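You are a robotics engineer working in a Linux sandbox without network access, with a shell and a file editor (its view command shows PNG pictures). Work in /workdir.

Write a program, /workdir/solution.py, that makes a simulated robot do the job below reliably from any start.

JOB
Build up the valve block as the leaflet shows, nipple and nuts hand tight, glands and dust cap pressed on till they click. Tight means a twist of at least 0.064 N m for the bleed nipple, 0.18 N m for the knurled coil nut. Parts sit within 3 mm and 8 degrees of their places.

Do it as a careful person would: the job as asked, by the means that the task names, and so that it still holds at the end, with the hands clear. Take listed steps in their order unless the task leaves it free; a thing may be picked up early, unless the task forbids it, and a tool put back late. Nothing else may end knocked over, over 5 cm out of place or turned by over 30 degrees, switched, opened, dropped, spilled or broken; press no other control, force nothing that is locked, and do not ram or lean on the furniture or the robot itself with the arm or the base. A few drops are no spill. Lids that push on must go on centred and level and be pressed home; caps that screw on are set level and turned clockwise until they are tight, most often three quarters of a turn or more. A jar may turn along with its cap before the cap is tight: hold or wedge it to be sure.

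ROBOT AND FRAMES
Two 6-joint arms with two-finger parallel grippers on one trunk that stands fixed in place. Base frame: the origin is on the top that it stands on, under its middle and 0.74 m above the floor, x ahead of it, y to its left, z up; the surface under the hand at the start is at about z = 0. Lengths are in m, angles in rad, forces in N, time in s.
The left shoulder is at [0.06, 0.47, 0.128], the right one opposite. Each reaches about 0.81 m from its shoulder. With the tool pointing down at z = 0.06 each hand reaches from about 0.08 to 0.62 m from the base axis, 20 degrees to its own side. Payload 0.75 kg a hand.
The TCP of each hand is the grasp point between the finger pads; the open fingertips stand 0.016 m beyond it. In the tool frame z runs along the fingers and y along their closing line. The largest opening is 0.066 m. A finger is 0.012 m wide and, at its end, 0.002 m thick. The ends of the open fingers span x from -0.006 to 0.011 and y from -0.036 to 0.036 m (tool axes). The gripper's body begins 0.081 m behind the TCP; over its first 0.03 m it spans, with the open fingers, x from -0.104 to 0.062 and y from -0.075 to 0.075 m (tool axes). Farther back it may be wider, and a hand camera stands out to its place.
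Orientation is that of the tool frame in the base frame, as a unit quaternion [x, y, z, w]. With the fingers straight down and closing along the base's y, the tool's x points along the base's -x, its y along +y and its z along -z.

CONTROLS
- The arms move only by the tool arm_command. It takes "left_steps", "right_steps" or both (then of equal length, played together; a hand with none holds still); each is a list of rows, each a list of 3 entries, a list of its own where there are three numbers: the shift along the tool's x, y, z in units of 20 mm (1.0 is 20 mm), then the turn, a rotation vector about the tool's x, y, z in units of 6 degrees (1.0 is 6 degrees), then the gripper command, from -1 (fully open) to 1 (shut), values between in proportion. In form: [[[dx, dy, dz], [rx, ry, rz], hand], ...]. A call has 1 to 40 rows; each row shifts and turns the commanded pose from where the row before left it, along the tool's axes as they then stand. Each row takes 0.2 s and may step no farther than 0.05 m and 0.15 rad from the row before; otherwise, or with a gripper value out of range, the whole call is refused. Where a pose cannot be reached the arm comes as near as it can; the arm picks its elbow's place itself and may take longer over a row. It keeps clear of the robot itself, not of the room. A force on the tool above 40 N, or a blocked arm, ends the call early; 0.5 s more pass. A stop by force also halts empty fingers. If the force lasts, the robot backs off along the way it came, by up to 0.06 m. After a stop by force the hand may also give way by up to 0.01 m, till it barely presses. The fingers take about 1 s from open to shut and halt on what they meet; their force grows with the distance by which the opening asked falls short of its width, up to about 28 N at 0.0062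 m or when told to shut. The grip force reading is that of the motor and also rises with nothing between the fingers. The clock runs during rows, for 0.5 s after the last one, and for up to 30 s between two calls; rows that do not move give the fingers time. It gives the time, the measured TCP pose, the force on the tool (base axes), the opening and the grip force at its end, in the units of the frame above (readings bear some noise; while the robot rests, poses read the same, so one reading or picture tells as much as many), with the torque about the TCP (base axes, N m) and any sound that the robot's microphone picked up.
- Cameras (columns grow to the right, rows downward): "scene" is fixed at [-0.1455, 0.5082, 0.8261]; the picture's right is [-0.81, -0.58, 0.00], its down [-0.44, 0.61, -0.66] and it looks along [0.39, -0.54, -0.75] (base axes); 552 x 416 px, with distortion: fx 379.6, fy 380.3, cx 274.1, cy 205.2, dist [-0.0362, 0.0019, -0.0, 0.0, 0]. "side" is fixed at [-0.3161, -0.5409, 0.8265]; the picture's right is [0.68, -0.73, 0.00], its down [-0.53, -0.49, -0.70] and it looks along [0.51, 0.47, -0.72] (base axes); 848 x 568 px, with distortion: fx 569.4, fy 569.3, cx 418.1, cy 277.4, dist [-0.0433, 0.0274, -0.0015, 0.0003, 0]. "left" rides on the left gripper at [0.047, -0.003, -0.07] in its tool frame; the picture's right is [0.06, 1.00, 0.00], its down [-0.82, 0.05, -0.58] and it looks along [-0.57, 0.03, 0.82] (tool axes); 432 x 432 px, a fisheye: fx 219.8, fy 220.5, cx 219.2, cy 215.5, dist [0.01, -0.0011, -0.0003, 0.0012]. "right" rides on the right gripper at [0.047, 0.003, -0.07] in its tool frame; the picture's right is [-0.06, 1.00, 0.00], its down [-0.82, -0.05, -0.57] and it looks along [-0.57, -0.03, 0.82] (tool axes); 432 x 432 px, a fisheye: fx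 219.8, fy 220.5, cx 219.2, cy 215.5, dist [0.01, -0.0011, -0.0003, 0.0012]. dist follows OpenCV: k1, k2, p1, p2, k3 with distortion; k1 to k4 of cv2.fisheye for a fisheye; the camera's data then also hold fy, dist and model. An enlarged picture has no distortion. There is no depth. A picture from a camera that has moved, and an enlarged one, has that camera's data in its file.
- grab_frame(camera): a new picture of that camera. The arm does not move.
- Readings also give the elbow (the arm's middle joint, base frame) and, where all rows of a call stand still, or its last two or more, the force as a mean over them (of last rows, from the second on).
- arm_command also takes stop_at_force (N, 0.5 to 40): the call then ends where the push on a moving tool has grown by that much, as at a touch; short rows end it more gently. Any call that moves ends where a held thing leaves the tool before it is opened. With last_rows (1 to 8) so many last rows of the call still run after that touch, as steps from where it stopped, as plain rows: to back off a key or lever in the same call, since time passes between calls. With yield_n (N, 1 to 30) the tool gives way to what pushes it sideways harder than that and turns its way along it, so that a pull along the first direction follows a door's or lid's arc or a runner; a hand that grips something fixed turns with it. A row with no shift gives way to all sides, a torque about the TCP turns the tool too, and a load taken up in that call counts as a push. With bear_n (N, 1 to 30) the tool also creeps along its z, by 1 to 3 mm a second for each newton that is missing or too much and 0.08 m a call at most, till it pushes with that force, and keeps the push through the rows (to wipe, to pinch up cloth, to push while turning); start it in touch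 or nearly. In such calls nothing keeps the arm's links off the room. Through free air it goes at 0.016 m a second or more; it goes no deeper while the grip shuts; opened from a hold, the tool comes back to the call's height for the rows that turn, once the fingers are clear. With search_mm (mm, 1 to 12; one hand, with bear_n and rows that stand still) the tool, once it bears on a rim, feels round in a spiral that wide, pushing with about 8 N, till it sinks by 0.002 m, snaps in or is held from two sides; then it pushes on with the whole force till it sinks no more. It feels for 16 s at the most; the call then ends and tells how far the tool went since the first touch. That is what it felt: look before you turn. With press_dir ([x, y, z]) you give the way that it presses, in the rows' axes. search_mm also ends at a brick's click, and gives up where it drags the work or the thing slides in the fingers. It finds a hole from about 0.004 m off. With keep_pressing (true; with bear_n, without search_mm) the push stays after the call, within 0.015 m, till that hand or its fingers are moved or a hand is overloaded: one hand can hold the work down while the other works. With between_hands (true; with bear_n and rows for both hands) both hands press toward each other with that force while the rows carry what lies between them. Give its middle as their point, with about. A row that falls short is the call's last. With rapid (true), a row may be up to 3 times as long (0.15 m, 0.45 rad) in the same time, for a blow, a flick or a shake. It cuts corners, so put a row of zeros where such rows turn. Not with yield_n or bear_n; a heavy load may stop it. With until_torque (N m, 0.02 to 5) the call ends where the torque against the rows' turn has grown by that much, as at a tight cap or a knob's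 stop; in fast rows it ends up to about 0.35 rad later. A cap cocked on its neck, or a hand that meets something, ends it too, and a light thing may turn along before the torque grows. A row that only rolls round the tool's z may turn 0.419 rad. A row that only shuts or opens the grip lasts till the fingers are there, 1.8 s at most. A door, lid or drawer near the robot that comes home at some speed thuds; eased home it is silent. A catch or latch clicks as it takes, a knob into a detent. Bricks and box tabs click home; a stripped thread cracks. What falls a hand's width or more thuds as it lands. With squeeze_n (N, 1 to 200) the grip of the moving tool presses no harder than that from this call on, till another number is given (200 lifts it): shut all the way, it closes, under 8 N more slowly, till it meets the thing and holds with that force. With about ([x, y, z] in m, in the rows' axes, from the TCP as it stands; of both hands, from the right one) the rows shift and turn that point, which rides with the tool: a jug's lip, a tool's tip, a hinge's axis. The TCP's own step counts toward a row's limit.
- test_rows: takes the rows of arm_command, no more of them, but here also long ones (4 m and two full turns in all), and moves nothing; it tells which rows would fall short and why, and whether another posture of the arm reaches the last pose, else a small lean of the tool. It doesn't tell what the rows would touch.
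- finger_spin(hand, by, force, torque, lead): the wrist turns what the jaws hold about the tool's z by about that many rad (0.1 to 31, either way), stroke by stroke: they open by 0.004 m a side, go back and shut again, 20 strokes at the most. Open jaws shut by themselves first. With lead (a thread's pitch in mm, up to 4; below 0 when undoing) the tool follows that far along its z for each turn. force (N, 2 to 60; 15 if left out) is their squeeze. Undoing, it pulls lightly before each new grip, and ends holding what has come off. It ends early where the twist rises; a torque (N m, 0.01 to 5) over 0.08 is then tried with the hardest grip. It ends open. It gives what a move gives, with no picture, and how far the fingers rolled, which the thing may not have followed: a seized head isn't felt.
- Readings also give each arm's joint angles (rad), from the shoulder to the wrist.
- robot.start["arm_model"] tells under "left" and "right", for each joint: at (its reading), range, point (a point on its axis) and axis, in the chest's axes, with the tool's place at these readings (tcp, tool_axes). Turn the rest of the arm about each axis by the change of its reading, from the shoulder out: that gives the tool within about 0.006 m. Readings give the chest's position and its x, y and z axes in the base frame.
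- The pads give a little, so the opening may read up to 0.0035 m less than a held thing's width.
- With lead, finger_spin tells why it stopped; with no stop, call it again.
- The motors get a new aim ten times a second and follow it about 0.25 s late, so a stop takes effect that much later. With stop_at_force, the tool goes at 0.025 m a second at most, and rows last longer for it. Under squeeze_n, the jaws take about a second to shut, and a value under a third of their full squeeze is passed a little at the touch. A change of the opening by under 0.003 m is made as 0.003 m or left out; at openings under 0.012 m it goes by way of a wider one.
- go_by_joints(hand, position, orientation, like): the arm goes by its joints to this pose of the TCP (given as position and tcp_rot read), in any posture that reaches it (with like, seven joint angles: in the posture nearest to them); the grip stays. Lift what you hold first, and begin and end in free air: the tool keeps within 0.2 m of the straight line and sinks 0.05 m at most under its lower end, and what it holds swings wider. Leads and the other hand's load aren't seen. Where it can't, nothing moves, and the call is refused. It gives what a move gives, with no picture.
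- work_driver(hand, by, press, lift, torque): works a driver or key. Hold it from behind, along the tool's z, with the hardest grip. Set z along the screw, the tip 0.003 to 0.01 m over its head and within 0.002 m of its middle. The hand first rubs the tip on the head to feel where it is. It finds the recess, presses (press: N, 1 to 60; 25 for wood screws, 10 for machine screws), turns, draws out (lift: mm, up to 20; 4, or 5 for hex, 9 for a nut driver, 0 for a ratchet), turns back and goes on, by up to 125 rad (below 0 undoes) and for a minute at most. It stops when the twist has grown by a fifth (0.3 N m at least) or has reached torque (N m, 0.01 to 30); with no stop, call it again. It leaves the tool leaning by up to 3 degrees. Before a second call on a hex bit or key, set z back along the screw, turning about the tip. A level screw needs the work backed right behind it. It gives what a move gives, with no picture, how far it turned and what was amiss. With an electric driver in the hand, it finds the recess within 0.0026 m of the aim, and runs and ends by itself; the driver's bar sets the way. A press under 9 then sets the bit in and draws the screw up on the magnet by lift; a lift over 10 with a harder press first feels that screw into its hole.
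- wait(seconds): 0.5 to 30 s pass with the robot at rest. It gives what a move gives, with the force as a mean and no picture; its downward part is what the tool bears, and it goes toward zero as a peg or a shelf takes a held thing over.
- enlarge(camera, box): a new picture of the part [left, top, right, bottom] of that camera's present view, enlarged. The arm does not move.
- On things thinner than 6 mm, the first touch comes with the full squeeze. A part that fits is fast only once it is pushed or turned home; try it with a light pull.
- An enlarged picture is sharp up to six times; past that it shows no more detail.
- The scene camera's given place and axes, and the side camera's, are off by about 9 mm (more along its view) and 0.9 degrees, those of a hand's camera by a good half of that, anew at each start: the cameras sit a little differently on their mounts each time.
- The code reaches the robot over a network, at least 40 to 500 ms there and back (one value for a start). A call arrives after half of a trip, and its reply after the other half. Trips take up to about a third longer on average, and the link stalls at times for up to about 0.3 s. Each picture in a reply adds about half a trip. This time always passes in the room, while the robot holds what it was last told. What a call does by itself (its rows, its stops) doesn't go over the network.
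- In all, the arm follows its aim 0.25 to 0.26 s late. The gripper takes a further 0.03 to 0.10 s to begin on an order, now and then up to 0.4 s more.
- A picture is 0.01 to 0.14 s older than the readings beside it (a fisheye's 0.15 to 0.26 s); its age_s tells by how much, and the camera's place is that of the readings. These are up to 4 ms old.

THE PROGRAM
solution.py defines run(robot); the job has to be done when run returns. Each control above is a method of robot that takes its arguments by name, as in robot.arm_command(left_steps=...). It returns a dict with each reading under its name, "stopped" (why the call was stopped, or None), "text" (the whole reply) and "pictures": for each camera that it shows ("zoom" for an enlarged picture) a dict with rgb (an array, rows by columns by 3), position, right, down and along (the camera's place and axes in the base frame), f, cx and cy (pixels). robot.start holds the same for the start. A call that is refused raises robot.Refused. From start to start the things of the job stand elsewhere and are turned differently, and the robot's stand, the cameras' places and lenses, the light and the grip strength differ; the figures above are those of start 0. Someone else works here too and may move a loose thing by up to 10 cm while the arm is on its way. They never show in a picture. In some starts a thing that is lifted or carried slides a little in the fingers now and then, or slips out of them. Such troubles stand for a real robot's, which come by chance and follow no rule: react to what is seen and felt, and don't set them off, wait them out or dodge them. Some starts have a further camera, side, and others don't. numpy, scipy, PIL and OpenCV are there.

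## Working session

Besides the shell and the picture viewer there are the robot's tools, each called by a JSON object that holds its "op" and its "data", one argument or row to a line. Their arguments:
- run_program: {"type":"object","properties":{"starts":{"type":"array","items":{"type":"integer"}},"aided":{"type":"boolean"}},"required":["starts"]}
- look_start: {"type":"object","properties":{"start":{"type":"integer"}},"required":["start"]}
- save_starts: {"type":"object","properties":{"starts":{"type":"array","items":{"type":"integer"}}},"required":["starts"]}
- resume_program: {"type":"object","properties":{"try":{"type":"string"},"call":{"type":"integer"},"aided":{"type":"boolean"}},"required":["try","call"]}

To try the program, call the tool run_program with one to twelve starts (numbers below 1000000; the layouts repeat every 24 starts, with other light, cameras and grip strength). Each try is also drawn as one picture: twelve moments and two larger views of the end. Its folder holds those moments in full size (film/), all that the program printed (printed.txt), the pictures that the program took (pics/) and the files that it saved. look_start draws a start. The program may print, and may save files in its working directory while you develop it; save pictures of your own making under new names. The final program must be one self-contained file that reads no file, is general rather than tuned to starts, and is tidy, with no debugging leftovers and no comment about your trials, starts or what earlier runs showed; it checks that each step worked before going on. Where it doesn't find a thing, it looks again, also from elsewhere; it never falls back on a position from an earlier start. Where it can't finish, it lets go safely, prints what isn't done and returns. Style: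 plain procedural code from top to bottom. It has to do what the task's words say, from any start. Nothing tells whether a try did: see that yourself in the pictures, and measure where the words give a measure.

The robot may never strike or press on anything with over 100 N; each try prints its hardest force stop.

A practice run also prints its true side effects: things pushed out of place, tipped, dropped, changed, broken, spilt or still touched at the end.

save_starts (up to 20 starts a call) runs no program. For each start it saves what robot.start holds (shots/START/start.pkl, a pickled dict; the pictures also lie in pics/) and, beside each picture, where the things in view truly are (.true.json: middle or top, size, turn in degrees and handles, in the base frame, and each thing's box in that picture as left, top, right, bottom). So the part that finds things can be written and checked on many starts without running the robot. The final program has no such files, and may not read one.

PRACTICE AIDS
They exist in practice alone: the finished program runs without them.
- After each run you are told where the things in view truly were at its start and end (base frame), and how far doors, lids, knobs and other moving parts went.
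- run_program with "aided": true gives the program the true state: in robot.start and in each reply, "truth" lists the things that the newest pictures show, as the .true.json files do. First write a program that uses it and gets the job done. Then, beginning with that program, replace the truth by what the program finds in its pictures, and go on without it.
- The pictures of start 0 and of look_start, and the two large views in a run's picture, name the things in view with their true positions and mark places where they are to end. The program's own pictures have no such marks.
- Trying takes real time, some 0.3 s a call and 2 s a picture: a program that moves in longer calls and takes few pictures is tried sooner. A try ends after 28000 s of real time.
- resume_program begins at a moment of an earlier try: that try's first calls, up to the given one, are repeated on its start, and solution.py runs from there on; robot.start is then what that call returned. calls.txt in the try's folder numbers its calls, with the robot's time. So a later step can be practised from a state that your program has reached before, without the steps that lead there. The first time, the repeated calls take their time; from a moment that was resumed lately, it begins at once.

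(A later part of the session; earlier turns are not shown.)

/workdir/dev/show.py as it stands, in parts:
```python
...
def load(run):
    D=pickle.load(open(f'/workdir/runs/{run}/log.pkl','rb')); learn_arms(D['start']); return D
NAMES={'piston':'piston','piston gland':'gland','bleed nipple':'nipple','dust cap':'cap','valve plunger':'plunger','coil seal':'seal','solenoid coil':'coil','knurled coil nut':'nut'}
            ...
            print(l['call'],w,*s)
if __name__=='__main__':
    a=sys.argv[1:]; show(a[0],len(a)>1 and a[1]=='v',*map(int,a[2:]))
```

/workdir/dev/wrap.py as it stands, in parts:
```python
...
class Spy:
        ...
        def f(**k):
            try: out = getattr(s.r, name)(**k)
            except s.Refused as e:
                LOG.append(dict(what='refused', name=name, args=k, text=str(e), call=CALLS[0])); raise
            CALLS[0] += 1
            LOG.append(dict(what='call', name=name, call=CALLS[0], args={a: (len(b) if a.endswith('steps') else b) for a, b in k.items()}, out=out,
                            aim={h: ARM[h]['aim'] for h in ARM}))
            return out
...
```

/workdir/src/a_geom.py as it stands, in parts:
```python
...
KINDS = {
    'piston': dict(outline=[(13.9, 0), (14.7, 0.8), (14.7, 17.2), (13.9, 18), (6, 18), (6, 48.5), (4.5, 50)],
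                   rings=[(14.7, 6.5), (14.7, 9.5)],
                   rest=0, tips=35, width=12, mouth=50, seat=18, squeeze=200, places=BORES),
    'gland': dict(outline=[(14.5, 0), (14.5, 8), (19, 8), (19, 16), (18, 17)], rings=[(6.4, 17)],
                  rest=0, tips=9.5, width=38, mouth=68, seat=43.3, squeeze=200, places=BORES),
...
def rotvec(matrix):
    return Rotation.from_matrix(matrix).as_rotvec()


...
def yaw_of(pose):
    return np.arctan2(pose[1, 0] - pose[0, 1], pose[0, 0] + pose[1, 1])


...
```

{"op": "run_program", "data": {
  "starts": [0,1,2,3,4,5,6,8,9,10,12,13],
  "aided": true
}}

```text
start 0: the program ran to its end; ended at 1697 s after 1006 calls; force stops 0; side effects: none; picture: runs/015_start0/film.png
truly, at the start (base frame, m): piston middle [0.083, 0.174, 0.025], turned -103.0 degrees; piston middle [0.069, 0.245, 0.025], turned -79.0 degrees; valve plunger middle [0.283, 0.318, 0.035], turned -111.0 degrees; coil seal middle [0.295, -0.215, 0.033], turned -83.0 degrees; solenoid coil middle [0.255, -0.061, 0.02], turned -88.0 degrees; valve plunger middle [0.269, 0.281, 0.035], turned -111.0 degrees; coil seal middle [0.302, -0.27, 0.033], turned -83.0 degrees; solenoid coil middle [0.199, -0.264, 0.02], turned -93.0 degrees; valve plunger middle [0.254, 0.243, 0.035], turned -111.0 degrees; coil seal middle [0.308, -0.326, 0.033], turned -83.0 degrees; solenoid coil middle [0.14, -0.347, 0.02], turned -58.0 degrees; piston gland middle [0.115, 0.108, 0.009], turned -82.0 degrees; piston gland middle [0.141, 0.284, 0.009], turned -67.0 degrees; bleed nipple middle [0.24, 0.206, 0.037], turned -111.0 degrees; dust cap middle [0.076, 0.287, 0.008], turned -119.0 degrees; knurled coil nut middle [0.128, -0.256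, 0.011], turned -117.0 degrees
truly, at the end (base frame, m): piston middle [0.15, 0.041, 0.043], turned -88.0 degrees; piston middle [0.15, -0.013, 0.043], turned -109.0 degrees; valve plunger middle [0.2, -0.073, 0.089], turned -94.0 degrees; coil seal middle [0.2, 0.043, 0.052], turned -110.0 degrees; solenoid coil middle [0.205, -0.016, 0.075], turned -93.0 degrees; valve plunger middle [0.2, 0.043, 0.089], turned -129.0 degrees; coil seal middle [0.201, -0.073, 0.053], turned -62.0 degrees; solenoid coil middle [0.205, 0.044, 0.075], turned -89.0 degrees; valve plunger middle [0.2, -0.015, 0.089], turned -140.0 degrees; coil seal middle [0.2, -0.016, 0.052], turned 0.0 degrees; solenoid coil middle [0.204, -0.073, 0.075], turned -90.0 degrees; piston gland middle [0.15, -0.013, 0.052], turned -66.0 degrees; piston gland middle [0.15, 0.041, 0.052], turned -156.0 degrees; bleed nipple middle [0.15, -0.071, 0.057], turned 179.0 degrees; dust cap middle [0.15, -0.071, 0.07], turned -101.0 degrees; knurled coil nut middle [0.2, 0.043, 0.106], turned 66.0 degrees
467 the plunger could not be fitted

start 1: the program ran to its end; ended at 1790 s after 983 calls; force stops 0; side effects: none; picture: runs/015_start1/film.png
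truly, at the start (base frame, m): piston middle [0.086, 0.133, 0.025], turned -62.0 degrees; piston middle [0.025, 0.112, 0.025], turned -126.0 degrees; valve plunger middle [0.265, 0.19, 0.035], turned -60.0 degrees; coil seal middle [0.212, -0.266, 0.033], turned -89.0 degrees; solenoid coil middle [0.043, -0.089, 0.02], turned -124.0 degrees; valve plunger middle [0.285, 0.155, 0.035], turned -60.0 degrees; coil seal middle [0.213, -0.322, 0.033], turned -89.0 degrees; solenoid coil middle [0.194, -0.172, 0.02], turned -126.0 degrees; valve plunger middle [0.305, 0.121, 0.035], turned -60.0 degrees; coil seal middle [0.214, -0.378, 0.033], turned -89.0 degrees; solenoid coil middle [0.124, -0.261, 0.02], turned -92.0 degrees; piston gland middle [0.174, 0.179, 0.009], turned -71.0 degrees; piston gland middle [0.076, 0.195, 0.009], turned -86.0 degrees; bleed nipple middle [0.325, 0.086, 0.037], turned -60.0 degrees; dust cap middle [0.012, 0.22, 0.008], turned -72.0 degrees; knurled coil nut middle [0.131, -0.16, 0.011], turned -96.0 degrees
truly, at the end (base frame, m): piston middle [0.15, 0.041, 0.043], turned 9.0 degrees; piston middle [0.15, -0.013, 0.043], turned -157.0 degrees; valve plunger middle [0.2, -0.073, 0.089], turned -75.0 degrees; coil seal middle [0.2, 0.042, 0.053], turned -61.0 degrees; solenoid coil middle [0.204, -0.073, 0.075], turned -93.0 degrees; valve plunger middle [0.2, -0.015, 0.089], turned -74.0 degrees; coil seal middle [0.2, -0.015, 0.052], turned -167.0 degrees; solenoid coil middle [0.205, -0.015, 0.075], turned -91.0 degrees; valve plunger middle [0.2, 0.043, 0.089], turned -75.0 degrees; coil seal middle [0.2, -0.073, 0.052], turned -75.0 degrees; solenoid coil middle [0.195, 0.041, 0.075], turned 105.0 degrees; piston gland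 middle [0.15, -0.013, 0.052], turned -101.0 degrees; piston gland middle [0.15, 0.041, 0.052], turned -70.0 degrees; bleed nipple middle [0.15, -0.071, 0.057], turned -106.0 degrees; dust cap middle [0.15, -0.071, 0.07], turned -31.0 degrees; knurled coil nut middle [0.2, -0.073, 0.106], turned 92.0 degrees
piston: the fingers missed it
699 the coil could not be fitted

start 2: the program ran to its end; ended at 2168 s after 989 calls; force stops 0; side effects: none; picture: runs/015_start2/film.png
truly, at the start (base frame, m): piston middle [0.08, 0.142, 0.025], turned -64.0 degrees; piston middle [0.164, 0.308, 0.025], turned -98.0 degrees; valve plunger middle [0.306, 0.2, 0.035], turned -114.0 degrees; coil seal middle [0.294, -0.205, 0.033], turned -87.0 degrees; solenoid coil middle [0.134, -0.145, 0.02], turned -91.0 degrees; valve plunger middle [0.29, 0.163, 0.035], turned -114.0 degrees; coil seal middle [0.297, -0.261, 0.033], turned -87.0 degrees; solenoid coil middle [0.201, -0.223, 0.02], turned -118.0 degrees; valve plunger middle [0.274, 0.126, 0.035], turned -114.0 degrees; coil seal middle [0.301, -0.317, 0.033], turned -87.0 degrees; solenoid coil middle [0.111, -0.233, 0.02], turned -57.0 degrees; piston gland middle [0.15, 0.125, 0.009], turned -72.0 degrees; piston gland middle [0.064, 0.209, 0.009], turned -68.0 degrees; bleed nipple middle [0.258, 0.09, 0.037], turned -114.0 degrees; dust cap middle [-0.013, 0.219, 0.008], turned -103.0 degrees; knurled coil nut middle [0.007, -0.18, 0.011], turned -107.0 degrees
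truly, at the end (base frame, m): piston middle [0.15, -0.013, 0.043], turned -64.0 degrees; piston middle [0.15, 0.041, 0.043], turned -115.0 degrees; valve plunger middle [0.2, 0.043, 0.089], turned -135.0 degrees; coil seal middle [0.2, 0.044, 0.052], turned -122.0 degrees; solenoid coil middle [0.205, -0.074, 0.075], turned -94.0 degrees; valve plunger middle [0.2, -0.015, 0.089], turned -128.0 degrees; coil seal middle [0.2, -0.073, 0.052], turned -92.0 degrees; solenoid coil middle [0.206, 0.043, 0.075], turned -92.0 degrees; valve plunger middle [0.2, -0.073, 0.089], turned -130.0 degrees; coil seal middle [0.2, -0.014, 0.053], turned -62.0 degrees; solenoid coil middle [0.205, -0.016, 0.075], turned -91.0 degrees; piston gland middle [0.15, -0.013, 0.052], turned -28.0 degrees; piston gland middle [0.15, 0.041, 0.052], turned -67.0 degrees; bleed nipple middle [0.15, -0.071, 0.057], turned -120.0 degrees; dust cap middle [0.15, -0.071, 0.07], turned -66.0 degrees; knurled coil nut middle [0.2, 0.043, 0.106], turned 37.0 degrees
17 parts
740 the coil could not be fitted

start 3: the program ran to its end; ended at 2292 s after 1283 calls; force stops 1, the hardest at 46 N; side effects: none; picture: runs/015_start3/film.png
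truly, at the start (base frame, m): piston middle [0.197, -0.099, 0.025], turned 68.0 degrees; piston middle [0.265, -0.308, 0.025], turned 54.0 degrees; valve plunger middle [0.044, -0.271, 0.035], turned 107.0 degrees; coil seal middle [0.066, 0.217, 0.033], turned 127.0 degrees; solenoid coil middle [0.196, 0.091, 0.02], turned 63.0 degrees; valve plunger middle [0.032, -0.233, 0.035], turned 107.0 degrees; coil seal middle [0.032, 0.261, 0.033], turned 127.0 degrees; solenoid coil middle [0.272, 0.077, 0.02], turned 94.0 degrees; valve plunger middle [0.02, -0.194, 0.035], turned 107.0 degrees; coil seal middle [-0.002, 0.305, 0.033], turned 127.0 degrees; solenoid coil middle [0.169, 0.251, 0.02], turned 67.0 degrees; piston gland middle [0.264, -0.209, 0.009], turned 104.0 degrees; piston gland middle [0.155, -0.248, 0.009], turned 52.0 degrees; bleed nipple middle [0.009, -0.156, 0.037], turned 107.0 degrees; dust cap middle [0.252, -0.361, 0.008], turned 129.0 degrees; knurled coil nut middle [0.137, 0.164, 0.011], turned 79.0 degrees
truly, at the end (base frame, m): piston middle [0.15, -0.037, 0.043], turned 98.0 degrees; piston middle [0.15, -0.091, 0.043], turned 84.0 degrees; valve plunger middle [0.1, 0.023, 0.089], turned 104.0 degrees; coil seal middle [0.115, -0.06, 0.053], turned 1.0 degrees; solenoid coil middle [0.095, 0.023, 0.07], turned 90.0 degrees; valve plunger middle [0.1, -0.035, 0.089], turned 94.0 degrees; coil seal middle [0.062, -0.034, 0.003], turned 166.0 degrees; solenoid coil middle [0.096, -0.093, 0.07], turned 89.0 degrees; valve plunger middle [0.1, -0.093, 0.089], turned 97.0 degrees; coil seal middle [0.018, 0.317, 0.029], turned 101.0 degrees; solenoid coil middle [0.095, -0.035, 0.074], turned 91.0 degrees; piston gland middle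 [0.15, -0.037, 0.052], turned 120.0 degrees; piston gland middle [0.15, -0.091, 0.052], turned 55.0 degrees; bleed nipple middle [0.15, 0.021, 0.057], turned -179.0 degrees; dust cap middle [0.15, 0.021, 0.07], turned 175.0 degrees; knurled coil nut middle [0.137, 0.164, 0.011], turned 79.0 degrees
gland: it is not where it was
seal: it would not go in
seal: stopped in row 5 (left hand): the held thing left the tool; the commanded pose is now the measured one
seal: it would not go in
seal: stopped in row 9 (left hand): the force on the tool passed its limit at 46 N (the readings are from after the stop); the commanded pose is now the measured one
seal: stopped in row 3 (left hand): the held thing left the tool; the commanded pose is now the measured one
seal: stopped in row 31 (left hand): the held thing left the tool; the commanded pose is now the measured one
1121 the seal could not be fitted
seal: none was found
1151 the seal could not be fitted
seal: none was found
1181 the seal could not be fitted

start 4: the program ran to its end; ended at 2136 s after 1281 calls; force stops 0; side effects: none; picture: runs/015_start4/film.png
truly, at the start (base frame, m): piston middle [0.107, 0.044, 0.025], turned -113.0 degrees; piston middle [-0.016, 0.126, 0.025], turned -119.0 degrees; valve plunger middle [0.219, 0.199, 0.035], turned -76.0 degrees; coil seal middle [0.296, -0.161, 0.033], turned -93.0 degrees; solenoid coil middle [0.163, -0.198, 0.02], turned -114.0 degrees; valve plunger middle [0.229, 0.16, 0.035], turned -76.0 degrees; coil seal middle [0.293, -0.216, 0.033], turned -93.0 degrees; solenoid coil middle [0.148, -0.265, 0.02], turned -85.0 degrees; valve plunger middle [0.238, 0.121, 0.035], turned -76.0 degrees; coil seal middle [0.29, -0.272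, 0.033], turned -93.0 degrees; solenoid coil middle [0.172, -0.336, 0.02], turned -102.0 degrees; piston gland middle [0.069, 0.172, 0.009], turned -87.0 degrees; piston gland middle [0.077, 0.239, 0.009], turned -88.0 degrees; bleed nipple middle [0.248, 0.082, 0.037], turned -76.0 degrees; dust cap middle [0.023, 0.232, 0.008], turned -80.0 degrees; knurled coil nut middle [0.092, -0.248, 0.011], turned -85.0 degrees
truly, at the end (base frame, m): piston middle [0.15, -0.013, 0.043], turned -112.0 degrees; piston middle [0.15, 0.041, 0.043], turned -75.0 degrees; valve plunger middle [0.2, -0.073, 0.089], turned -87.0 degrees; coil seal middle [0.2, 0.043, 0.052], turned -116.0 degrees; solenoid coil middle [0.205, 0.043, 0.075], turned -89.0 degrees; valve plunger middle [0.2, -0.015, 0.089], turned -76.0 degrees; coil seal middle [0.2, -0.015, 0.052], turned -165.0 degrees; solenoid coil middle [0.205, -0.014, 0.075], turned -88.0 degrees; valve plunger middle [0.2, 0.043, 0.089], turned -78.0 degrees; coil seal middle [0.2, -0.072, 0.052], turned -80.0 degrees; solenoid coil middle [0.205, -0.073, 0.075], turned -92.0 degrees; piston gland middle [0.15, 0.041, 0.052], turned -88.0 degrees; piston gland middle [0.15, -0.013, 0.052], turned -102.0 degrees; bleed nipple middle [0.15, -0.071, 0.057], turned -120.0 degrees; dust cap middle [0.15, -0.071, 0.07], turned -66.0 degrees; knurled coil nut middle [0.2, 0.043, 0.106], turned 101.0 degrees
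seal: it would not go in
seal: it would not go in

start 5: the program ran to its end; ended at 2467 s after 2144 calls; force stops 1, the hardest at 50 N; side effects: none; picture: runs/015_start5/film.png
truly, at the start (base frame, m): piston middle [0.238, -0.115, 0.025], turned 111.0 degrees; piston middle [0.314, -0.226, 0.025], turned 105.0 degrees; valve plunger middle [0.003, -0.244, 0.035], turned 82.0 degrees; coil seal middle [-0.059, 0.158, 0.033], turned 78.0 degrees; solenoid coil middle [0.2, 0.005, 0.02], turned 95.0 degrees; valve plunger middle [0.008, -0.204, 0.035], turned 82.0 degrees; coil seal middle [-0.047, 0.212, 0.033], turned 78.0 degrees; solenoid coil middle [0.098, 0.189, 0.02], turned 72.0 degrees; valve plunger middle [0.014, -0.165, 0.035], turned 82.0 degrees; coil seal middle [-0.035, 0.267, 0.033], turned 78.0 degrees; solenoid coil middle [0.191, 0.291, 0.02], turned 74.0 degrees; piston gland middle [0.136, -0.232, 0.009], turned 74.0 degrees; piston gland middle [0.205, -0.216, 0.009], turned 88.0 degrees; bleed nipple middle [0.019, -0.125, 0.037], turned 82.0 degrees; dust cap middle [0.121, -0.331, 0.008], turned 71.0 degrees; knurled coil nut middle [0.205, 0.179, 0.011], turned 95.0 degrees
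truly, at the end (base frame, m): piston middle [0.15, -0.037, 0.043], turned 110.0 degrees; piston middle [0.15, -0.091, 0.043], turned 135.0 degrees; valve plunger middle [0.1, 0.023, 0.089], turned 67.0 degrees; coil seal middle [0.099, 0.023, 0.052], turned 88.0 degrees; solenoid coil middle [0.096, -0.093, 0.07], turned 91.0 degrees; valve plunger middle [0.1, -0.035, 0.089], turned 56.0 degrees; coil seal middle [0.1, -0.035, 0.052], turned 111.0 degrees; solenoid coil middle [0.095, 0.022, 0.075], turned 89.0 degrees; valve plunger middle [0.1, -0.093, 0.089], turned 65.0 degrees; coil seal middle [-0.326, 0.22, 0.014], turned -178.0 degrees; solenoid coil middle [0.095, -0.036, 0.075], turned 89.0 degrees; piston gland middle [0.15, -0.091, 0.052], turned 75.0 degrees; piston gland middle [0.15, -0.037, 0.052], turned 103.0 degrees; bleed nipple middle [0.15, 0.021, 0.057], turned 59.0 degrees; dust cap middle [0.15, 0.021, 0.07], turned 29.0 degrees; knurled coil nut middle [0.1, -0.035, 0.106], turned -113.0 degrees
seal: it is not where it was
seal: it is out of reach
seal: it is out of reach
seal: it is out of reach
seal: it is out of reach
seal: it is out of reach
seal: it is not where it was
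1451 the seal could not be fitted
seal: stopped in row 9 (left hand): the force on the tool passed its limit at 50 N (the readings are from after the stop); the commanded pose is now the measured one
seal: it is not where it was
seal: it is not where it was

start 6: the program ran to its end; ended at 2066 s after 1075 calls; force stops 0; side effects: none; picture: runs/015_start6/film.png
truly, at the start (base frame, m): piston middle [-0.002, 0.152, 0.025], turned -97.0 degrees; piston middle [0.065, 0.208, 0.025], turned -110.0 degrees; valve plunger middle [0.325, 0.195, 0.035], turned -89.0 degrees; coil seal middle [0.335, -0.148, 0.033], turned -99.0 degrees; solenoid coil middle [0.116, -0.145, 0.02], turned -126.0 degrees; valve plunger middle [0.326, 0.155, 0.035], turned -89.0 degrees; coil seal middle [0.327, -0.204, 0.033], turned -99.0 degrees; solenoid coil middle [0.204, -0.202, 0.02], turned -99.0 degrees; valve plunger middle [0.326, 0.115, 0.035], turned -89.0 degrees; coil seal middle [0.319, -0.259, 0.033], turned -99.0 degrees; solenoid coil middle [0.196, -0.28, 0.02], turned -89.0 degrees; piston gland middle [0.24, 0.137, 0.009], turned -56.0 degrees; piston gland middle [0.15, 0.163, 0.009], turned -60.0 degrees; bleed nipple middle [0.327, 0.075, 0.037], turned -89.0 degrees; dust cap middle [-0.003, 0.295, 0.008], turned -86.0 degrees; knurled coil nut middle [0.06, -0.06, 0.011], turned -75.0 degrees
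truly, at the end (base frame, m): piston middle [0.15, -0.013, 0.043], turned -82.0 degrees; piston middle [0.15, 0.041, 0.043], turned -99.0 degrees; valve plunger middle [0.2, -0.073, 0.089], turned -117.0 degrees; coil seal middle [0.2, 0.043, 0.052], turned -115.0 degrees; solenoid coil middle [0.195, -0.073, 0.075], turned 85.0 degrees; valve plunger middle [0.2, -0.015, 0.089], turned -103.0 degrees; coil seal middle [0.2, -0.016, 0.052], turned -161.0 degrees; solenoid coil middle [0.206, -0.015, 0.075], turned -91.0 degrees; valve plunger middle [0.2, 0.043, 0.089], turned -103.0 degrees; coil seal middle [0.2, -0.073, 0.053], turned -84.0 degrees; solenoid coil middle [0.205, 0.043, 0.075], turned -90.0 degrees; piston gland middle [0.15, -0.013, 0.052], turned -168.0 degrees; piston gland middle [0.15, 0.041, 0.052], turned -69.0 degrees; bleed nipple middle [0.15, -0.071, 0.057], turned -119.0 degrees; dust cap middle [0.15, -0.071, 0.07], turned -66.0 degrees; knurled coil nut middle [0.06, -0.06, 0.011], turned -75.0 degrees
gland: the fingers missed it
coil: stopped in row 6 (right hand): the held thing left the tool; the commanded pose is now the measured one
847 the coil could not be fitted

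start 8: the program ran to its end; ended at 1816 s after 1407 calls; force stops 3, the hardest at 41 N; side effects: vb seal1 is still touched; picture: runs/015_start8/film.png
truly, at the start (base frame, m): piston middle [0.053, 0.109, 0.025], turned -123.0 degrees; piston middle [0.075, 0.224, 0.025], turned -108.0 degrees; valve plunger middle [0.326, 0.185, 0.035], turned -95.0 degrees; coil seal middle [0.283, -0.13, 0.033], turned -91.0 degrees; solenoid coil middle [0.06, -0.112, 0.02], turned -114.0 degrees; valve plunger middle [0.322, 0.145, 0.035], turned -95.0 degrees; coil seal middle [0.282, -0.186, 0.033], turned -91.0 degrees; solenoid coil middle [0.144, -0.205, 0.02], turned -105.0 degrees; valve plunger middle [0.319, 0.106, 0.035], turned -95.0 degrees; coil seal middle [0.281, -0.242, 0.033], turned -91.0 degrees; solenoid coil middle [0.119, -0.32, 0.02], turned -104.0 degrees; piston gland middle [0.124, 0.164, 0.009], turned -57.0 degrees; piston gland middle [0.206, 0.264, 0.009], turned -61.0 degrees; bleed nipple middle [0.315, 0.066, 0.037], turned -95.0 degrees; dust cap middle [0.188, 0.2, 0.008], turned -60.0 degrees; knurled coil nut middle [-0.024, -0.119, 0.011], turned -101.0 degrees
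truly, at the end (base frame, m): piston middle [0.15, -0.013, 0.043], turned -48.0 degrees; piston middle [0.15, 0.041, 0.043], turned -93.0 degrees; valve plunger middle [0.2, -0.073, 0.089], turned -147.0 degrees; coil seal middle [0.264, -0.423, 0.295], turned -3.0 degrees; solenoid coil middle [0.205, -0.014, 0.075], turned -90.0 degrees; valve plunger middle [0.2, -0.015, 0.089], turned -113.0 degrees; coil seal middle [0.2, 0.043, 0.052], turned -122.0 degrees; solenoid coil middle [0.206, 0.043, 0.075], turned -91.0 degrees; valve plunger middle [0.2, 0.043, 0.089], turned -115.0 degrees; coil seal middle [0.2, -0.015, 0.052], turned -77.0 degrees; solenoid coil middle [0.206, -0.072, 0.07], turned -88.0 degrees; piston gland middle [0.15, -0.013, 0.052], turned -42.0 degrees; piston gland middle [0.15, 0.041, 0.052], turned -91.0 degrees; bleed nipple middle [0.15, -0.071, 0.057], turned -120.0 degrees; dust cap middle [0.15, -0.071, 0.07], turned -67.0 degrees; knurled coil nut middle [0.2, -0.015, 0.106], turned -39.0 degrees
seal: stopped in row 14 (right hand): the held thing left the tool; the commanded pose is now the measured one
564 the seal could not be fitted
coil: it is out of reach
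coil: it is out of reach
coil: it is out of reach
coil: stopped in row 2 (right hand): the force on the tool passed its limit at 41 N (the readings are from after the stop); the commanded pose is now the measured one
coil: stopped in row 2 (right hand): the force on the tool passed its limit at 40 N (the readings are from after the stop); the commanded pose is now the measured one
coil: stopped in row 2 (right hand): the force on the tool passed its limit at 41 N (the readings are from after the stop); the commanded pose is now the measured one
1184 the coil could not be fitted

start 9: the program ran to its end; ended at 2060 s after 1035 calls; force stops 2, the hardest at 45 N; side effects: none; picture: runs/015_start9/film.png
truly, at the start (base frame, m): piston middle [0.014, 0.149, 0.025], turned -67.0 degrees; piston middle [0.06, 0.205, 0.025], turned -113.0 degrees; valve plunger middle [0.27, 0.194, 0.035], turned -84.0 degrees; coil seal middle [0.273, -0.25, 0.033], turned -100.0 degrees; solenoid coil middle [0.161, -0.184, 0.02], turned -91.0 degrees; valve plunger middle [0.274, 0.155, 0.035], turned -84.0 degrees; coil seal middle [0.263, -0.306, 0.033], turned -100.0 degrees; solenoid coil middle [0.106, -0.255, 0.02], turned -80.0 degrees; valve plunger middle [0.278, 0.115, 0.035], turned -84.0 degrees; coil seal middle [0.253, -0.361, 0.033], turned -100.0 degrees; solenoid coil middle [0.108, -0.334, 0.02], turned -67.0 degrees; piston gland middle [0.19, 0.137, 0.009], turned -79.0 degrees; piston gland middle [0.256, 0.265, 0.009], turned -107.0 degrees; bleed nipple middle [0.282, 0.075, 0.037], turned -84.0 degrees; dust cap middle [0.066, 0.321, 0.008], turned -112.0 degrees; knurled coil nut middle [0.169, -0.263, 0.011], turned -90.0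 degrees
truly, at the end (base frame, m): piston middle [0.15, -0.013, 0.043], turned -54.0 degrees; piston middle [0.15, 0.041, 0.043], turned -97.0 degrees; valve plunger middle [0.27, 0.194, 0.035], turned -84.0 degrees; coil seal middle [0.199, 0.043, 0.052], turned -119.0 degrees; solenoid coil middle [0.204, 0.043, 0.075], turned -90.0 degrees; valve plunger middle [0.2, -0.015, 0.089], turned -101.0 degrees; coil seal middle [0.2, -0.015, 0.052], turned -165.0 degrees; solenoid coil middle [0.205, -0.016, 0.075], turned -92.0 degrees; valve plunger middle [0.2, 0.043, 0.089], turned -82.0 degrees; coil seal middle [0.2, -0.073, 0.053], turned -60.0 degrees; solenoid coil middle [0.204, -0.073, 0.075], turned -84.0 degrees; piston gland middle [0.15, -0.013, 0.052], turned -94.0 degrees; piston gland middle [0.15, 0.041, 0.052], turned -152.0 degrees; bleed nipple middle [0.15, -0.071, 0.057], turned -121.0 degrees; dust cap middle [0.15, -0.071, 0.07], turned -67.0 degrees; knurled coil nut middle [0.2, -0.015, 0.106], turned 94.0 degrees
16 parts
plunger: none was found
438 the plunger could not be fitted
coil: the fingers missed it
coil: the fingers missed it
coil: stopped in row 2 (right hand): the force on the tool passed its limit at 41 N (the readings are from after the stop); the commanded pose is now the measured one
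coil: stopped in row 2 (right hand): the force on the tool passed its limit at 45 N (the readings are from after the stop); the commanded pose is now the measured one

start 10: the program ran to its end; ended at 2389 s after 1141 calls; force stops 0; side effects: none; picture: runs/015_start10/film.png
truly, at the start (base frame, m): piston middle [0.105, 0.088, 0.025], turned -104.0 degrees; piston middle [0.017, 0.161, 0.025], turned -86.0 degrees; valve plunger middle [0.247, 0.283, 0.035], turned -103.0 degrees; coil seal middle [0.382, -0.219, 0.033], turned -123.0 degrees; solenoid coil middle [0.249, -0.099, 0.02], turned -94.0 degrees; valve plunger middle [0.238, 0.244, 0.035], turned -103.0 degrees; coil seal middle [0.352, -0.266, 0.033], turned -123.0 degrees; solenoid coil middle [0.192, -0.279, 0.02], turned -97.0 degrees; valve plunger middle [0.229, 0.205, 0.035], turned -103.0 degrees; coil seal middle [0.321, -0.313, 0.033], turned -123.0 degrees; solenoid coil middle [0.116, -0.231, 0.02], turned -75.0 degrees; piston gland middle [0.086, 0.189, 0.009], turned -73.0 degrees; piston gland middle [0.115, 0.273, 0.009], turned -87.0 degrees; bleed nipple middle [0.219, 0.166, 0.037], turned -103.0 degrees; dust cap middle [0.16, 0.205, 0.008], turned -97.0 degrees; knurled coil nut middle [0.048, -0.083, 0.011], turned -94.0 degrees
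truly, at the end (base frame, m): piston middle [0.15, -0.013, 0.043], turned -74.0 degrees; piston middle [0.15, 0.042, 0.043], turned -56.0 degrees; valve plunger middle [0.2, -0.073, 0.089], turned -131.0 degrees; coil seal middle [0.2, -0.073, 0.052], turned -91.0 degrees; solenoid coil middle [0.205, -0.073, 0.075], turned -89.0 degrees; valve plunger middle [0.237, 0.248, 0.042], turned -91.0 degrees; coil seal middle [0.2, 0.043, 0.052], turned -54.0 degrees; solenoid coil middle [0.206, 0.042, 0.075], turned -93.0 degrees; valve plunger middle [0.2, 0.043, 0.089], turned -101.0 degrees; coil seal middle [0.2, -0.014, 0.053], turned -87.0 degrees; solenoid coil middle [0.204, -0.015, 0.075], turned -89.0 degrees; piston gland middle [0.15, -0.013, 0.052], turned -59.0 degrees; piston gland middle [0.15, 0.041, 0.052], turned -102.0 degrees; bleed nipple middle [0.15, -0.071, 0.057], turned 180.0 degrees; dust cap middle [0.15, -0.071, 0.07], turned -74.0 degrees; knurled coil nut middle [0.048, -0.083, 0.011], turned -94.0 degrees
plunger: it would not go in
plunger: the fingers missed it
plunger: the fingers missed it
plunger: the fingers missed it
plunger: the fingers missed it
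plunger: the fingers missed it
plunger: the fingers missed it
587 the plunger could not be fitted
coil: the fingers missed it

start 12: the program ran to its end; ended at 2268 s after 1186 calls; force stops 0; side effects: none; picture: runs/015_start12/film.png
truly, at the start (base frame, m): piston middle [0.279, -0.09, 0.025], turned 119.0 degrees; piston middle [0.248, -0.237, 0.025], turned 85.0 degrees; valve plunger middle [0.017, -0.278, 0.035], turned 103.0 degrees; coil seal middle [-0.003, 0.202, 0.033], turned 95.0 degrees; solenoid coil middle [0.109, 0.184, 0.02], turned 65.0 degrees; valve plunger middle [0.009, -0.239, 0.035], turned 103.0 degrees; coil seal middle [-0.008, 0.258, 0.033], turned 95.0 degrees; solenoid coil middle [0.192, 0.164, 0.02], turned 66.0 degrees; valve plunger middle [0.0, -0.2, 0.035], turned 103.0 degrees; coil seal middle [-0.013, 0.313, 0.033], turned 95.0 degrees; solenoid coil middle [0.16, 0.351, 0.02], turned 68.0 degrees; piston gland middle [0.195, -0.178, 0.009], turned 116.0 degrees; piston gland middle [0.112, -0.219, 0.009], turned 65.0 degrees; bleed nipple middle [-0.009, -0.161, 0.037], turned 103.0 degrees; dust cap middle [0.117, -0.34, 0.008], turned 69.0 degrees; knurled coil nut middle [0.319, 0.157, 0.011], turned 118.0 degrees
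truly, at the end (base frame, m): piston middle [0.15, 0.013, 0.043], turned 132.0 degrees; piston middle [0.15, -0.041, 0.043], turned 100.0 degrees; valve plunger middle [0.1, 0.073, 0.089], turned 81.0 degrees; coil seal middle [0.101, 0.073, 0.052], turned 120.0 degrees; solenoid coil middle [0.095, 0.015, 0.075], turned 90.0 degrees; valve plunger middle [0.1, 0.015, 0.089], turned 57.0 degrees; coil seal middle [0.1, 0.015, 0.052], turned 166.0 degrees; solenoid coil middle [0.094, 0.073, 0.075], turned 87.0 degrees; valve plunger middle [0.1, -0.043, 0.089], turned 65.0 degrees; coil seal middle [0.1, -0.043, 0.052], turned 164.0 degrees; solenoid coil middle [0.095, -0.042, 0.075], turned 86.0 degrees; piston gland middle [0.15, 0.013, 0.052], turned 118.0 degrees; piston gland middle [0.15, -0.041, 0.052], turned 52.0 degrees; bleed nipple middle [0.15, 0.071, 0.057], turned 59.0 degrees; dust cap middle [0.15, 0.071, 0.07], turned 29.0 degrees; knurled coil nut middle [0.1, 0.073, 0.106], turned -104.0 degrees
gland: it is not where it was

start 13: the program ran to its end; ended at 2200 s after 1294 calls; force stops 0; side effects: none; picture: runs/015_start13/film.png
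truly, at the start (base frame, m): piston middle [0.027, 0.108, 0.025], turned -88.0 degrees; piston middle [-0.019, 0.238, 0.025], turned -66.0 degrees; valve plunger middle [0.322, 0.226, 0.035], turned -90.0 degrees; coil seal middle [0.274, -0.165, 0.033], turned -66.0 degrees; solenoid coil middle [0.032, -0.108, 0.02], turned -77.0 degrees; valve plunger middle [0.323, 0.186, 0.035], turned -90.0 degrees; coil seal middle [0.296, -0.216, 0.033], turned -66.0 degrees; solenoid coil middle [0.105, -0.276, 0.02], turned -93.0 degrees; valve plunger middle [0.323, 0.146, 0.035], turned -90.0 degrees; coil seal middle [0.319, -0.268, 0.033], turned -66.0 degrees; solenoid coil middle [0.19, -0.344, 0.02], turned -55.0 degrees; piston gland middle [0.206, 0.151, 0.009], turned -89.0 degrees; piston gland middle [0.122, 0.216, 0.009], turned -121.0 degrees; bleed nipple middle [0.323, 0.106, 0.037], turned -90.0 degrees; dust cap middle [0.155, 0.289, 0.008], turned -61.0 degrees; knurled coil nut middle [0.064, -0.193, 0.011], turned -64.0 degrees
truly, at the end (base frame, m): piston middle [0.15, -0.013, 0.043], turned -118.0 degrees; piston middle [0.15, 0.041, 0.043], turned 1.0 degrees; valve plunger middle [0.2, -0.015, 0.089], turned -119.0 degrees; coil seal middle [0.2, -0.073, 0.052], turned -53.0 degrees; solenoid coil middle [0.206, -0.073, 0.075], turned -92.0 degrees; valve plunger middle [0.2, -0.073, 0.089], turned -120.0 degrees; coil seal middle [0.2, -0.014, 0.052], turned -23.0 degrees; solenoid coil middle [0.205, 0.045, 0.075], turned -78.0 degrees; valve plunger middle [0.2, 0.043, 0.089], turned -101.0 degrees; coil seal middle [0.199, 0.043, 0.052], turned -15.0 degrees; solenoid coil middle [0.205, -0.016, 0.075], turned -91.0 degrees; piston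 gland middle [0.15, -0.013, 0.052], turned -72.0 degrees; piston gland middle [0.15, 0.041, 0.052], turned -135.0 degrees; bleed nipple middle [0.15, -0.071, 0.057], turned -120.0 degrees; dust cap middle [0.15, -0.071, 0.07], turned -66.0 degrees; knurled coil nut middle [0.2, -0.015, 0.106], turned 92.0 degrees
piston: the fingers missed it
```

```bash
cd /workdir
cat > dev/stat.py <<'EOF'
from show import *
def lines(run):
    D=pickle.load(open(f'/workdir/runs/{run}/log.pkl','rb')); line=''; out=[]; tw=None
    for l in D['log']:
        w=l['what']
        if w=='plan': plan='%s l%+.2f c%.1f '%(l['hand'][0],l['lean'],l['cost'])
        elif w=='look': line+='[%d %s look%.2f d%.0f '%(l['call'],l['kind'],l['share'],np.linalg.norm(l['pose'][:2,3]-l['foot'][:2])*1000)
        elif w=='down': dn=l['miss']*1000
        elif w=='grip': line+=plan+'dn%.0f/%+.0f w%.0f '%(np.hypot(*dn[:2]),dn[2],l['width']*1000)
        elif w=='held': c=l['change']; line+='| h%.2f(%.0f,%.0f,%.0f) '%(l['share'],c[0,3]*1000,c[2,3]*1000,np.degrees(rotvec(c[:3,:3]))[1])
        elif w=='aim' and l['tries']>7: line+='a! '
        elif w=='enter': g=l['gap']*1000; line+='e%.1f/%+.0f '%(np.hypot(*g[:2]),g[2]) if g[2]<1.5 else ''
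        elif w=='pull': line+='pull%+.1f '%((l['z']-l['low'])*1000)
        elif w=='twist': tw=l
        elif w=='trouble': line+='TROUBLE@%d %s '%(l['call'],re.sub(r'stopped in row|\(.*?\)','',l['why'])[:32])
        elif w=='seen':
            if tw: line+='turned %.1f tw %.2f '%(tw['turned'],tw['twist']); tw=None
            line+='SEEN(m%.2f c%.1f dz%+.0f%s) '%(l['match'],l['colour'],l['local'][2,3]*1000-KINDS[l['kind']]['seat'],' y%+.0f'%np.degrees(yaw_of(l['local'])) if l['kind']=='coil' else '')
        elif w=='found': line+='SURVEY%d '%len(l['parts'])
        elif w=='call' and 'heard' in l['out']['text']: line+=re.search(r'heard: (.*)',l['out']['text']).group(1)+' '
        elif w=='state' and l['tag']!='trouble': out.append('%4d %s %s'%(l['call'],l['tag'],line)); line=''
    return out+[line]
if __name__=='__main__':
    pat=sys.argv[1]
    for r in sys.argv[2:]:
        for x in lines(r):
            if re.search(pat,x): print(r[9:],x)
EOF
cd dev; python3 stat.py '^ *\d+ nut' $(cd ../runs; ls -d 015*) | sed -e 's/\[.*w2[0-9] //' | cut -c1-170
```

```text
0  886 nut | h0.46(1,-0,2) e0.3/-3 e0.3/-3 e0.2/-3 pull+0.2 SEEN(m1.20 c1.0 dz+4) turned 22.1 tw 0.36 SEEN(m1.16 c1.0 dz-1) 
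0  999 nut | h0.52(1,-1,1) e0.5/-3 pull+0.1 SEEN(m1.11 c1.0 dz+2) turned 22.6 tw 0.41 SEEN(m1.05 c1.0 dz-1) 
1  867 nut | h0.46(2,-0,1) e1.0/-3 e1.0/-3 e1.0/-3 pull+0.1 SEEN(m1.21 c1.0 dz+4) turned 22.2 tw 0.35 SEEN(m1.12 c1.0 dz-2) 
1  976 nut | h0.30(1,0,-1) e0.4/-2 e0.5/-2 e0.5/-2 pull+0.2 SEEN(m1.27 c1.0 dz+4) turned 22.6 tw 0.45 SEEN(m1.09 c1.0 dz-0) 
10 1028 nut | h0.47(1,-0,2) e0.5/-3 pull-0.0 SEEN(m1.25 c1.0 dz+5) turned 22.2 tw 0.37 SEEN(m1.09 c1.0 dz+0) 
10 1134 nut | h0.31(-0,-0,-1) e0.0/-2 e0.0/-2 e0.0/-2 pull+0.0 SEEN(m1.26 c1.0 dz+4) turned 22.3 tw 0.39 SEEN(m1.21 c1.0 dz-0) 
12  956 nut | h0.58(2,0,1) e1.0/-3 pull-0.0 SEEN(m1.19 c1.0 dz+4) turned 24.3 tw 0.35 SEEN(m1.25 c1.0 dz-1) 
12 1063 nut | h0.63(2,0,1) e0.3/-2 e0.3/-3 pull+0.1 SEEN(m1.20 c1.0 dz+5) turned 22.3 tw 0.36 SEEN(m1.22 c1.0 dz-0) 
12 1179 nut | h0.57(2,-0,1) e0.3/-3 e0.3/-3 e0.3/-3 pull+0.1 SEEN(m1.20 c1.0 dz+5) turned 23.3 tw 0.30 SEEN(m1.19 c1.0 dz-1) 
13 1072 nut | h0.49(1,-0,1) a! a! e2.1/-0 e2.5/-1 e2.7/-2 pull-0.0 SEEN(m1.20 c1.0 dz+5) turned 35.2 tw 0.38 SEEN(m0.98 c1.0 dz-0) 
13 1178 nut | h0.53(2,-0,1) e1.1/-3 e1.1/-3 pull+0.1 SEEN(m1.24 c1.0 dz-1) turned 22.2 tw 0.36 SEEN(m1.20 c1.0 dz-1) 
13 1287 nut | h0.45(1,-0,2) e0.7/-2 e0.7/-2 e0.7/-3 pull+0.1 SEEN(m1.09 c1.0 dz-1) turned 22.4 tw 0.31 SEEN(m1.18 c1.0 dz-2) 
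2  873 nut | h0.35(1,-0,-0) e1.9/-2 e2.0/-2 e2.1/-2 pull+0.2 SEEN(m1.18 c1.0 dz+4) turned 22.1 tw 0.48 SEEN(m1.21 c1.0 dz-3) 
2  982 nut | h0.43(2,-0,1) e0.8/-3 e0.9/-3 e0.8/-3 pull-0.0 SEEN(m1.21 c1.0 dz+4) turned 22.3 tw 0.33 SEEN(m1.22 c1.0 dz-1) 
4 1068 nut | h0.57(3,-0,1) e0.5/-3 pull+0.2 SEEN(m1.20 c1.0 dz+4) turned 22.6 tw 0.35 SEEN(m1.05 c1.0 dz+0) 
4 1172 nut | h0.52(3,-0,1) e0.5/-3 e0.6/-3 e0.6/-3 pull+0.1 SEEN(m1.18 c1.0 dz+4) turned 22.2 tw 0.39 SEEN(m1.17 c1.0 dz-0) 
4 1274 nut | h0.52(2,-0,1) e0.7/-3 e0.7/-3 e0.8/-3 pull+0.1 SEEN(m1.23 c1.0 dz+5) turned 22.1 tw 0.36 SEEN(m1.11 c1.0 dz-0) 
5 2030 nut | h0.41(1,-0,-0) a! e0.5/+0 e0.9/-2 e0.9/-2 pull+0.1 SEEN(m1.14 c1.0 dz+5) turned 22.4 tw 0.44 SEEN(m1.14 c1.0 dz-1) 
5 2137 nut | h0.34(1,-0,-1) e0.5/+0 e0.4/-2 e0.3/-2 pull-0.0 SEEN(m1.21 c1.0 dz+5) turned 22.1 tw 0.42 SEEN(m1.19 c1.0 dz-1) 
6  954 nut | h0.49(1,-1,1) e0.6/+1 e0.7/-3 e0.7/-3 pull+0.1 SEEN(m1.22 c1.0 dz+4) turned 22.2 tw 0.37 SEEN(m1.05 c1.0 dz-1) 
6 1068 nut | h0.51(0,0,1) e0.7/-2 e0.4/-3 e0.4/-3 pull+0.1 SEEN(m1.19 c1.0 dz+4) turned 22.6 tw 0.44 SEEN(m1.11 c1.0 dz-1) 
8 1292 nut | h0.41(1,0,-2) e0.8/-2 e0.9/-3 pull+1.8 SEEN(m1.26 c1.0 dz+4) turned 22.8 tw 0.29 SEEN(m1.06 c1.0 dz+0) 
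8 1400 nut | h0.41(1,-0,-2) e1.2/-2 e1.2/-2 e1.1/-2 pull+0.2 SEEN(m1.21 c1.0 dz+4) turned 22.9 tw 0.28 SEEN(m1.11 c1.0 dz-0) 
9  923 nut | h0.46(3,-0,2) e0.9/+1 e0.9/-2 e0.9/-3 pull+0.0 SEEN(m1.15 c1.0 dz+4) turned 22.3 tw 0.35 SEEN(m1.03 c1.0 dz-1) 
9 1028 nut | h0.48(2,-1,2) e0.4/-2 e0.4/-2 e0.7/-3 pull+0.1 SEEN(m1.11 c1.0 dz+5) turned 22.2 tw 0.33 SEEN(m1.18 c1.0 dz-2) 
```

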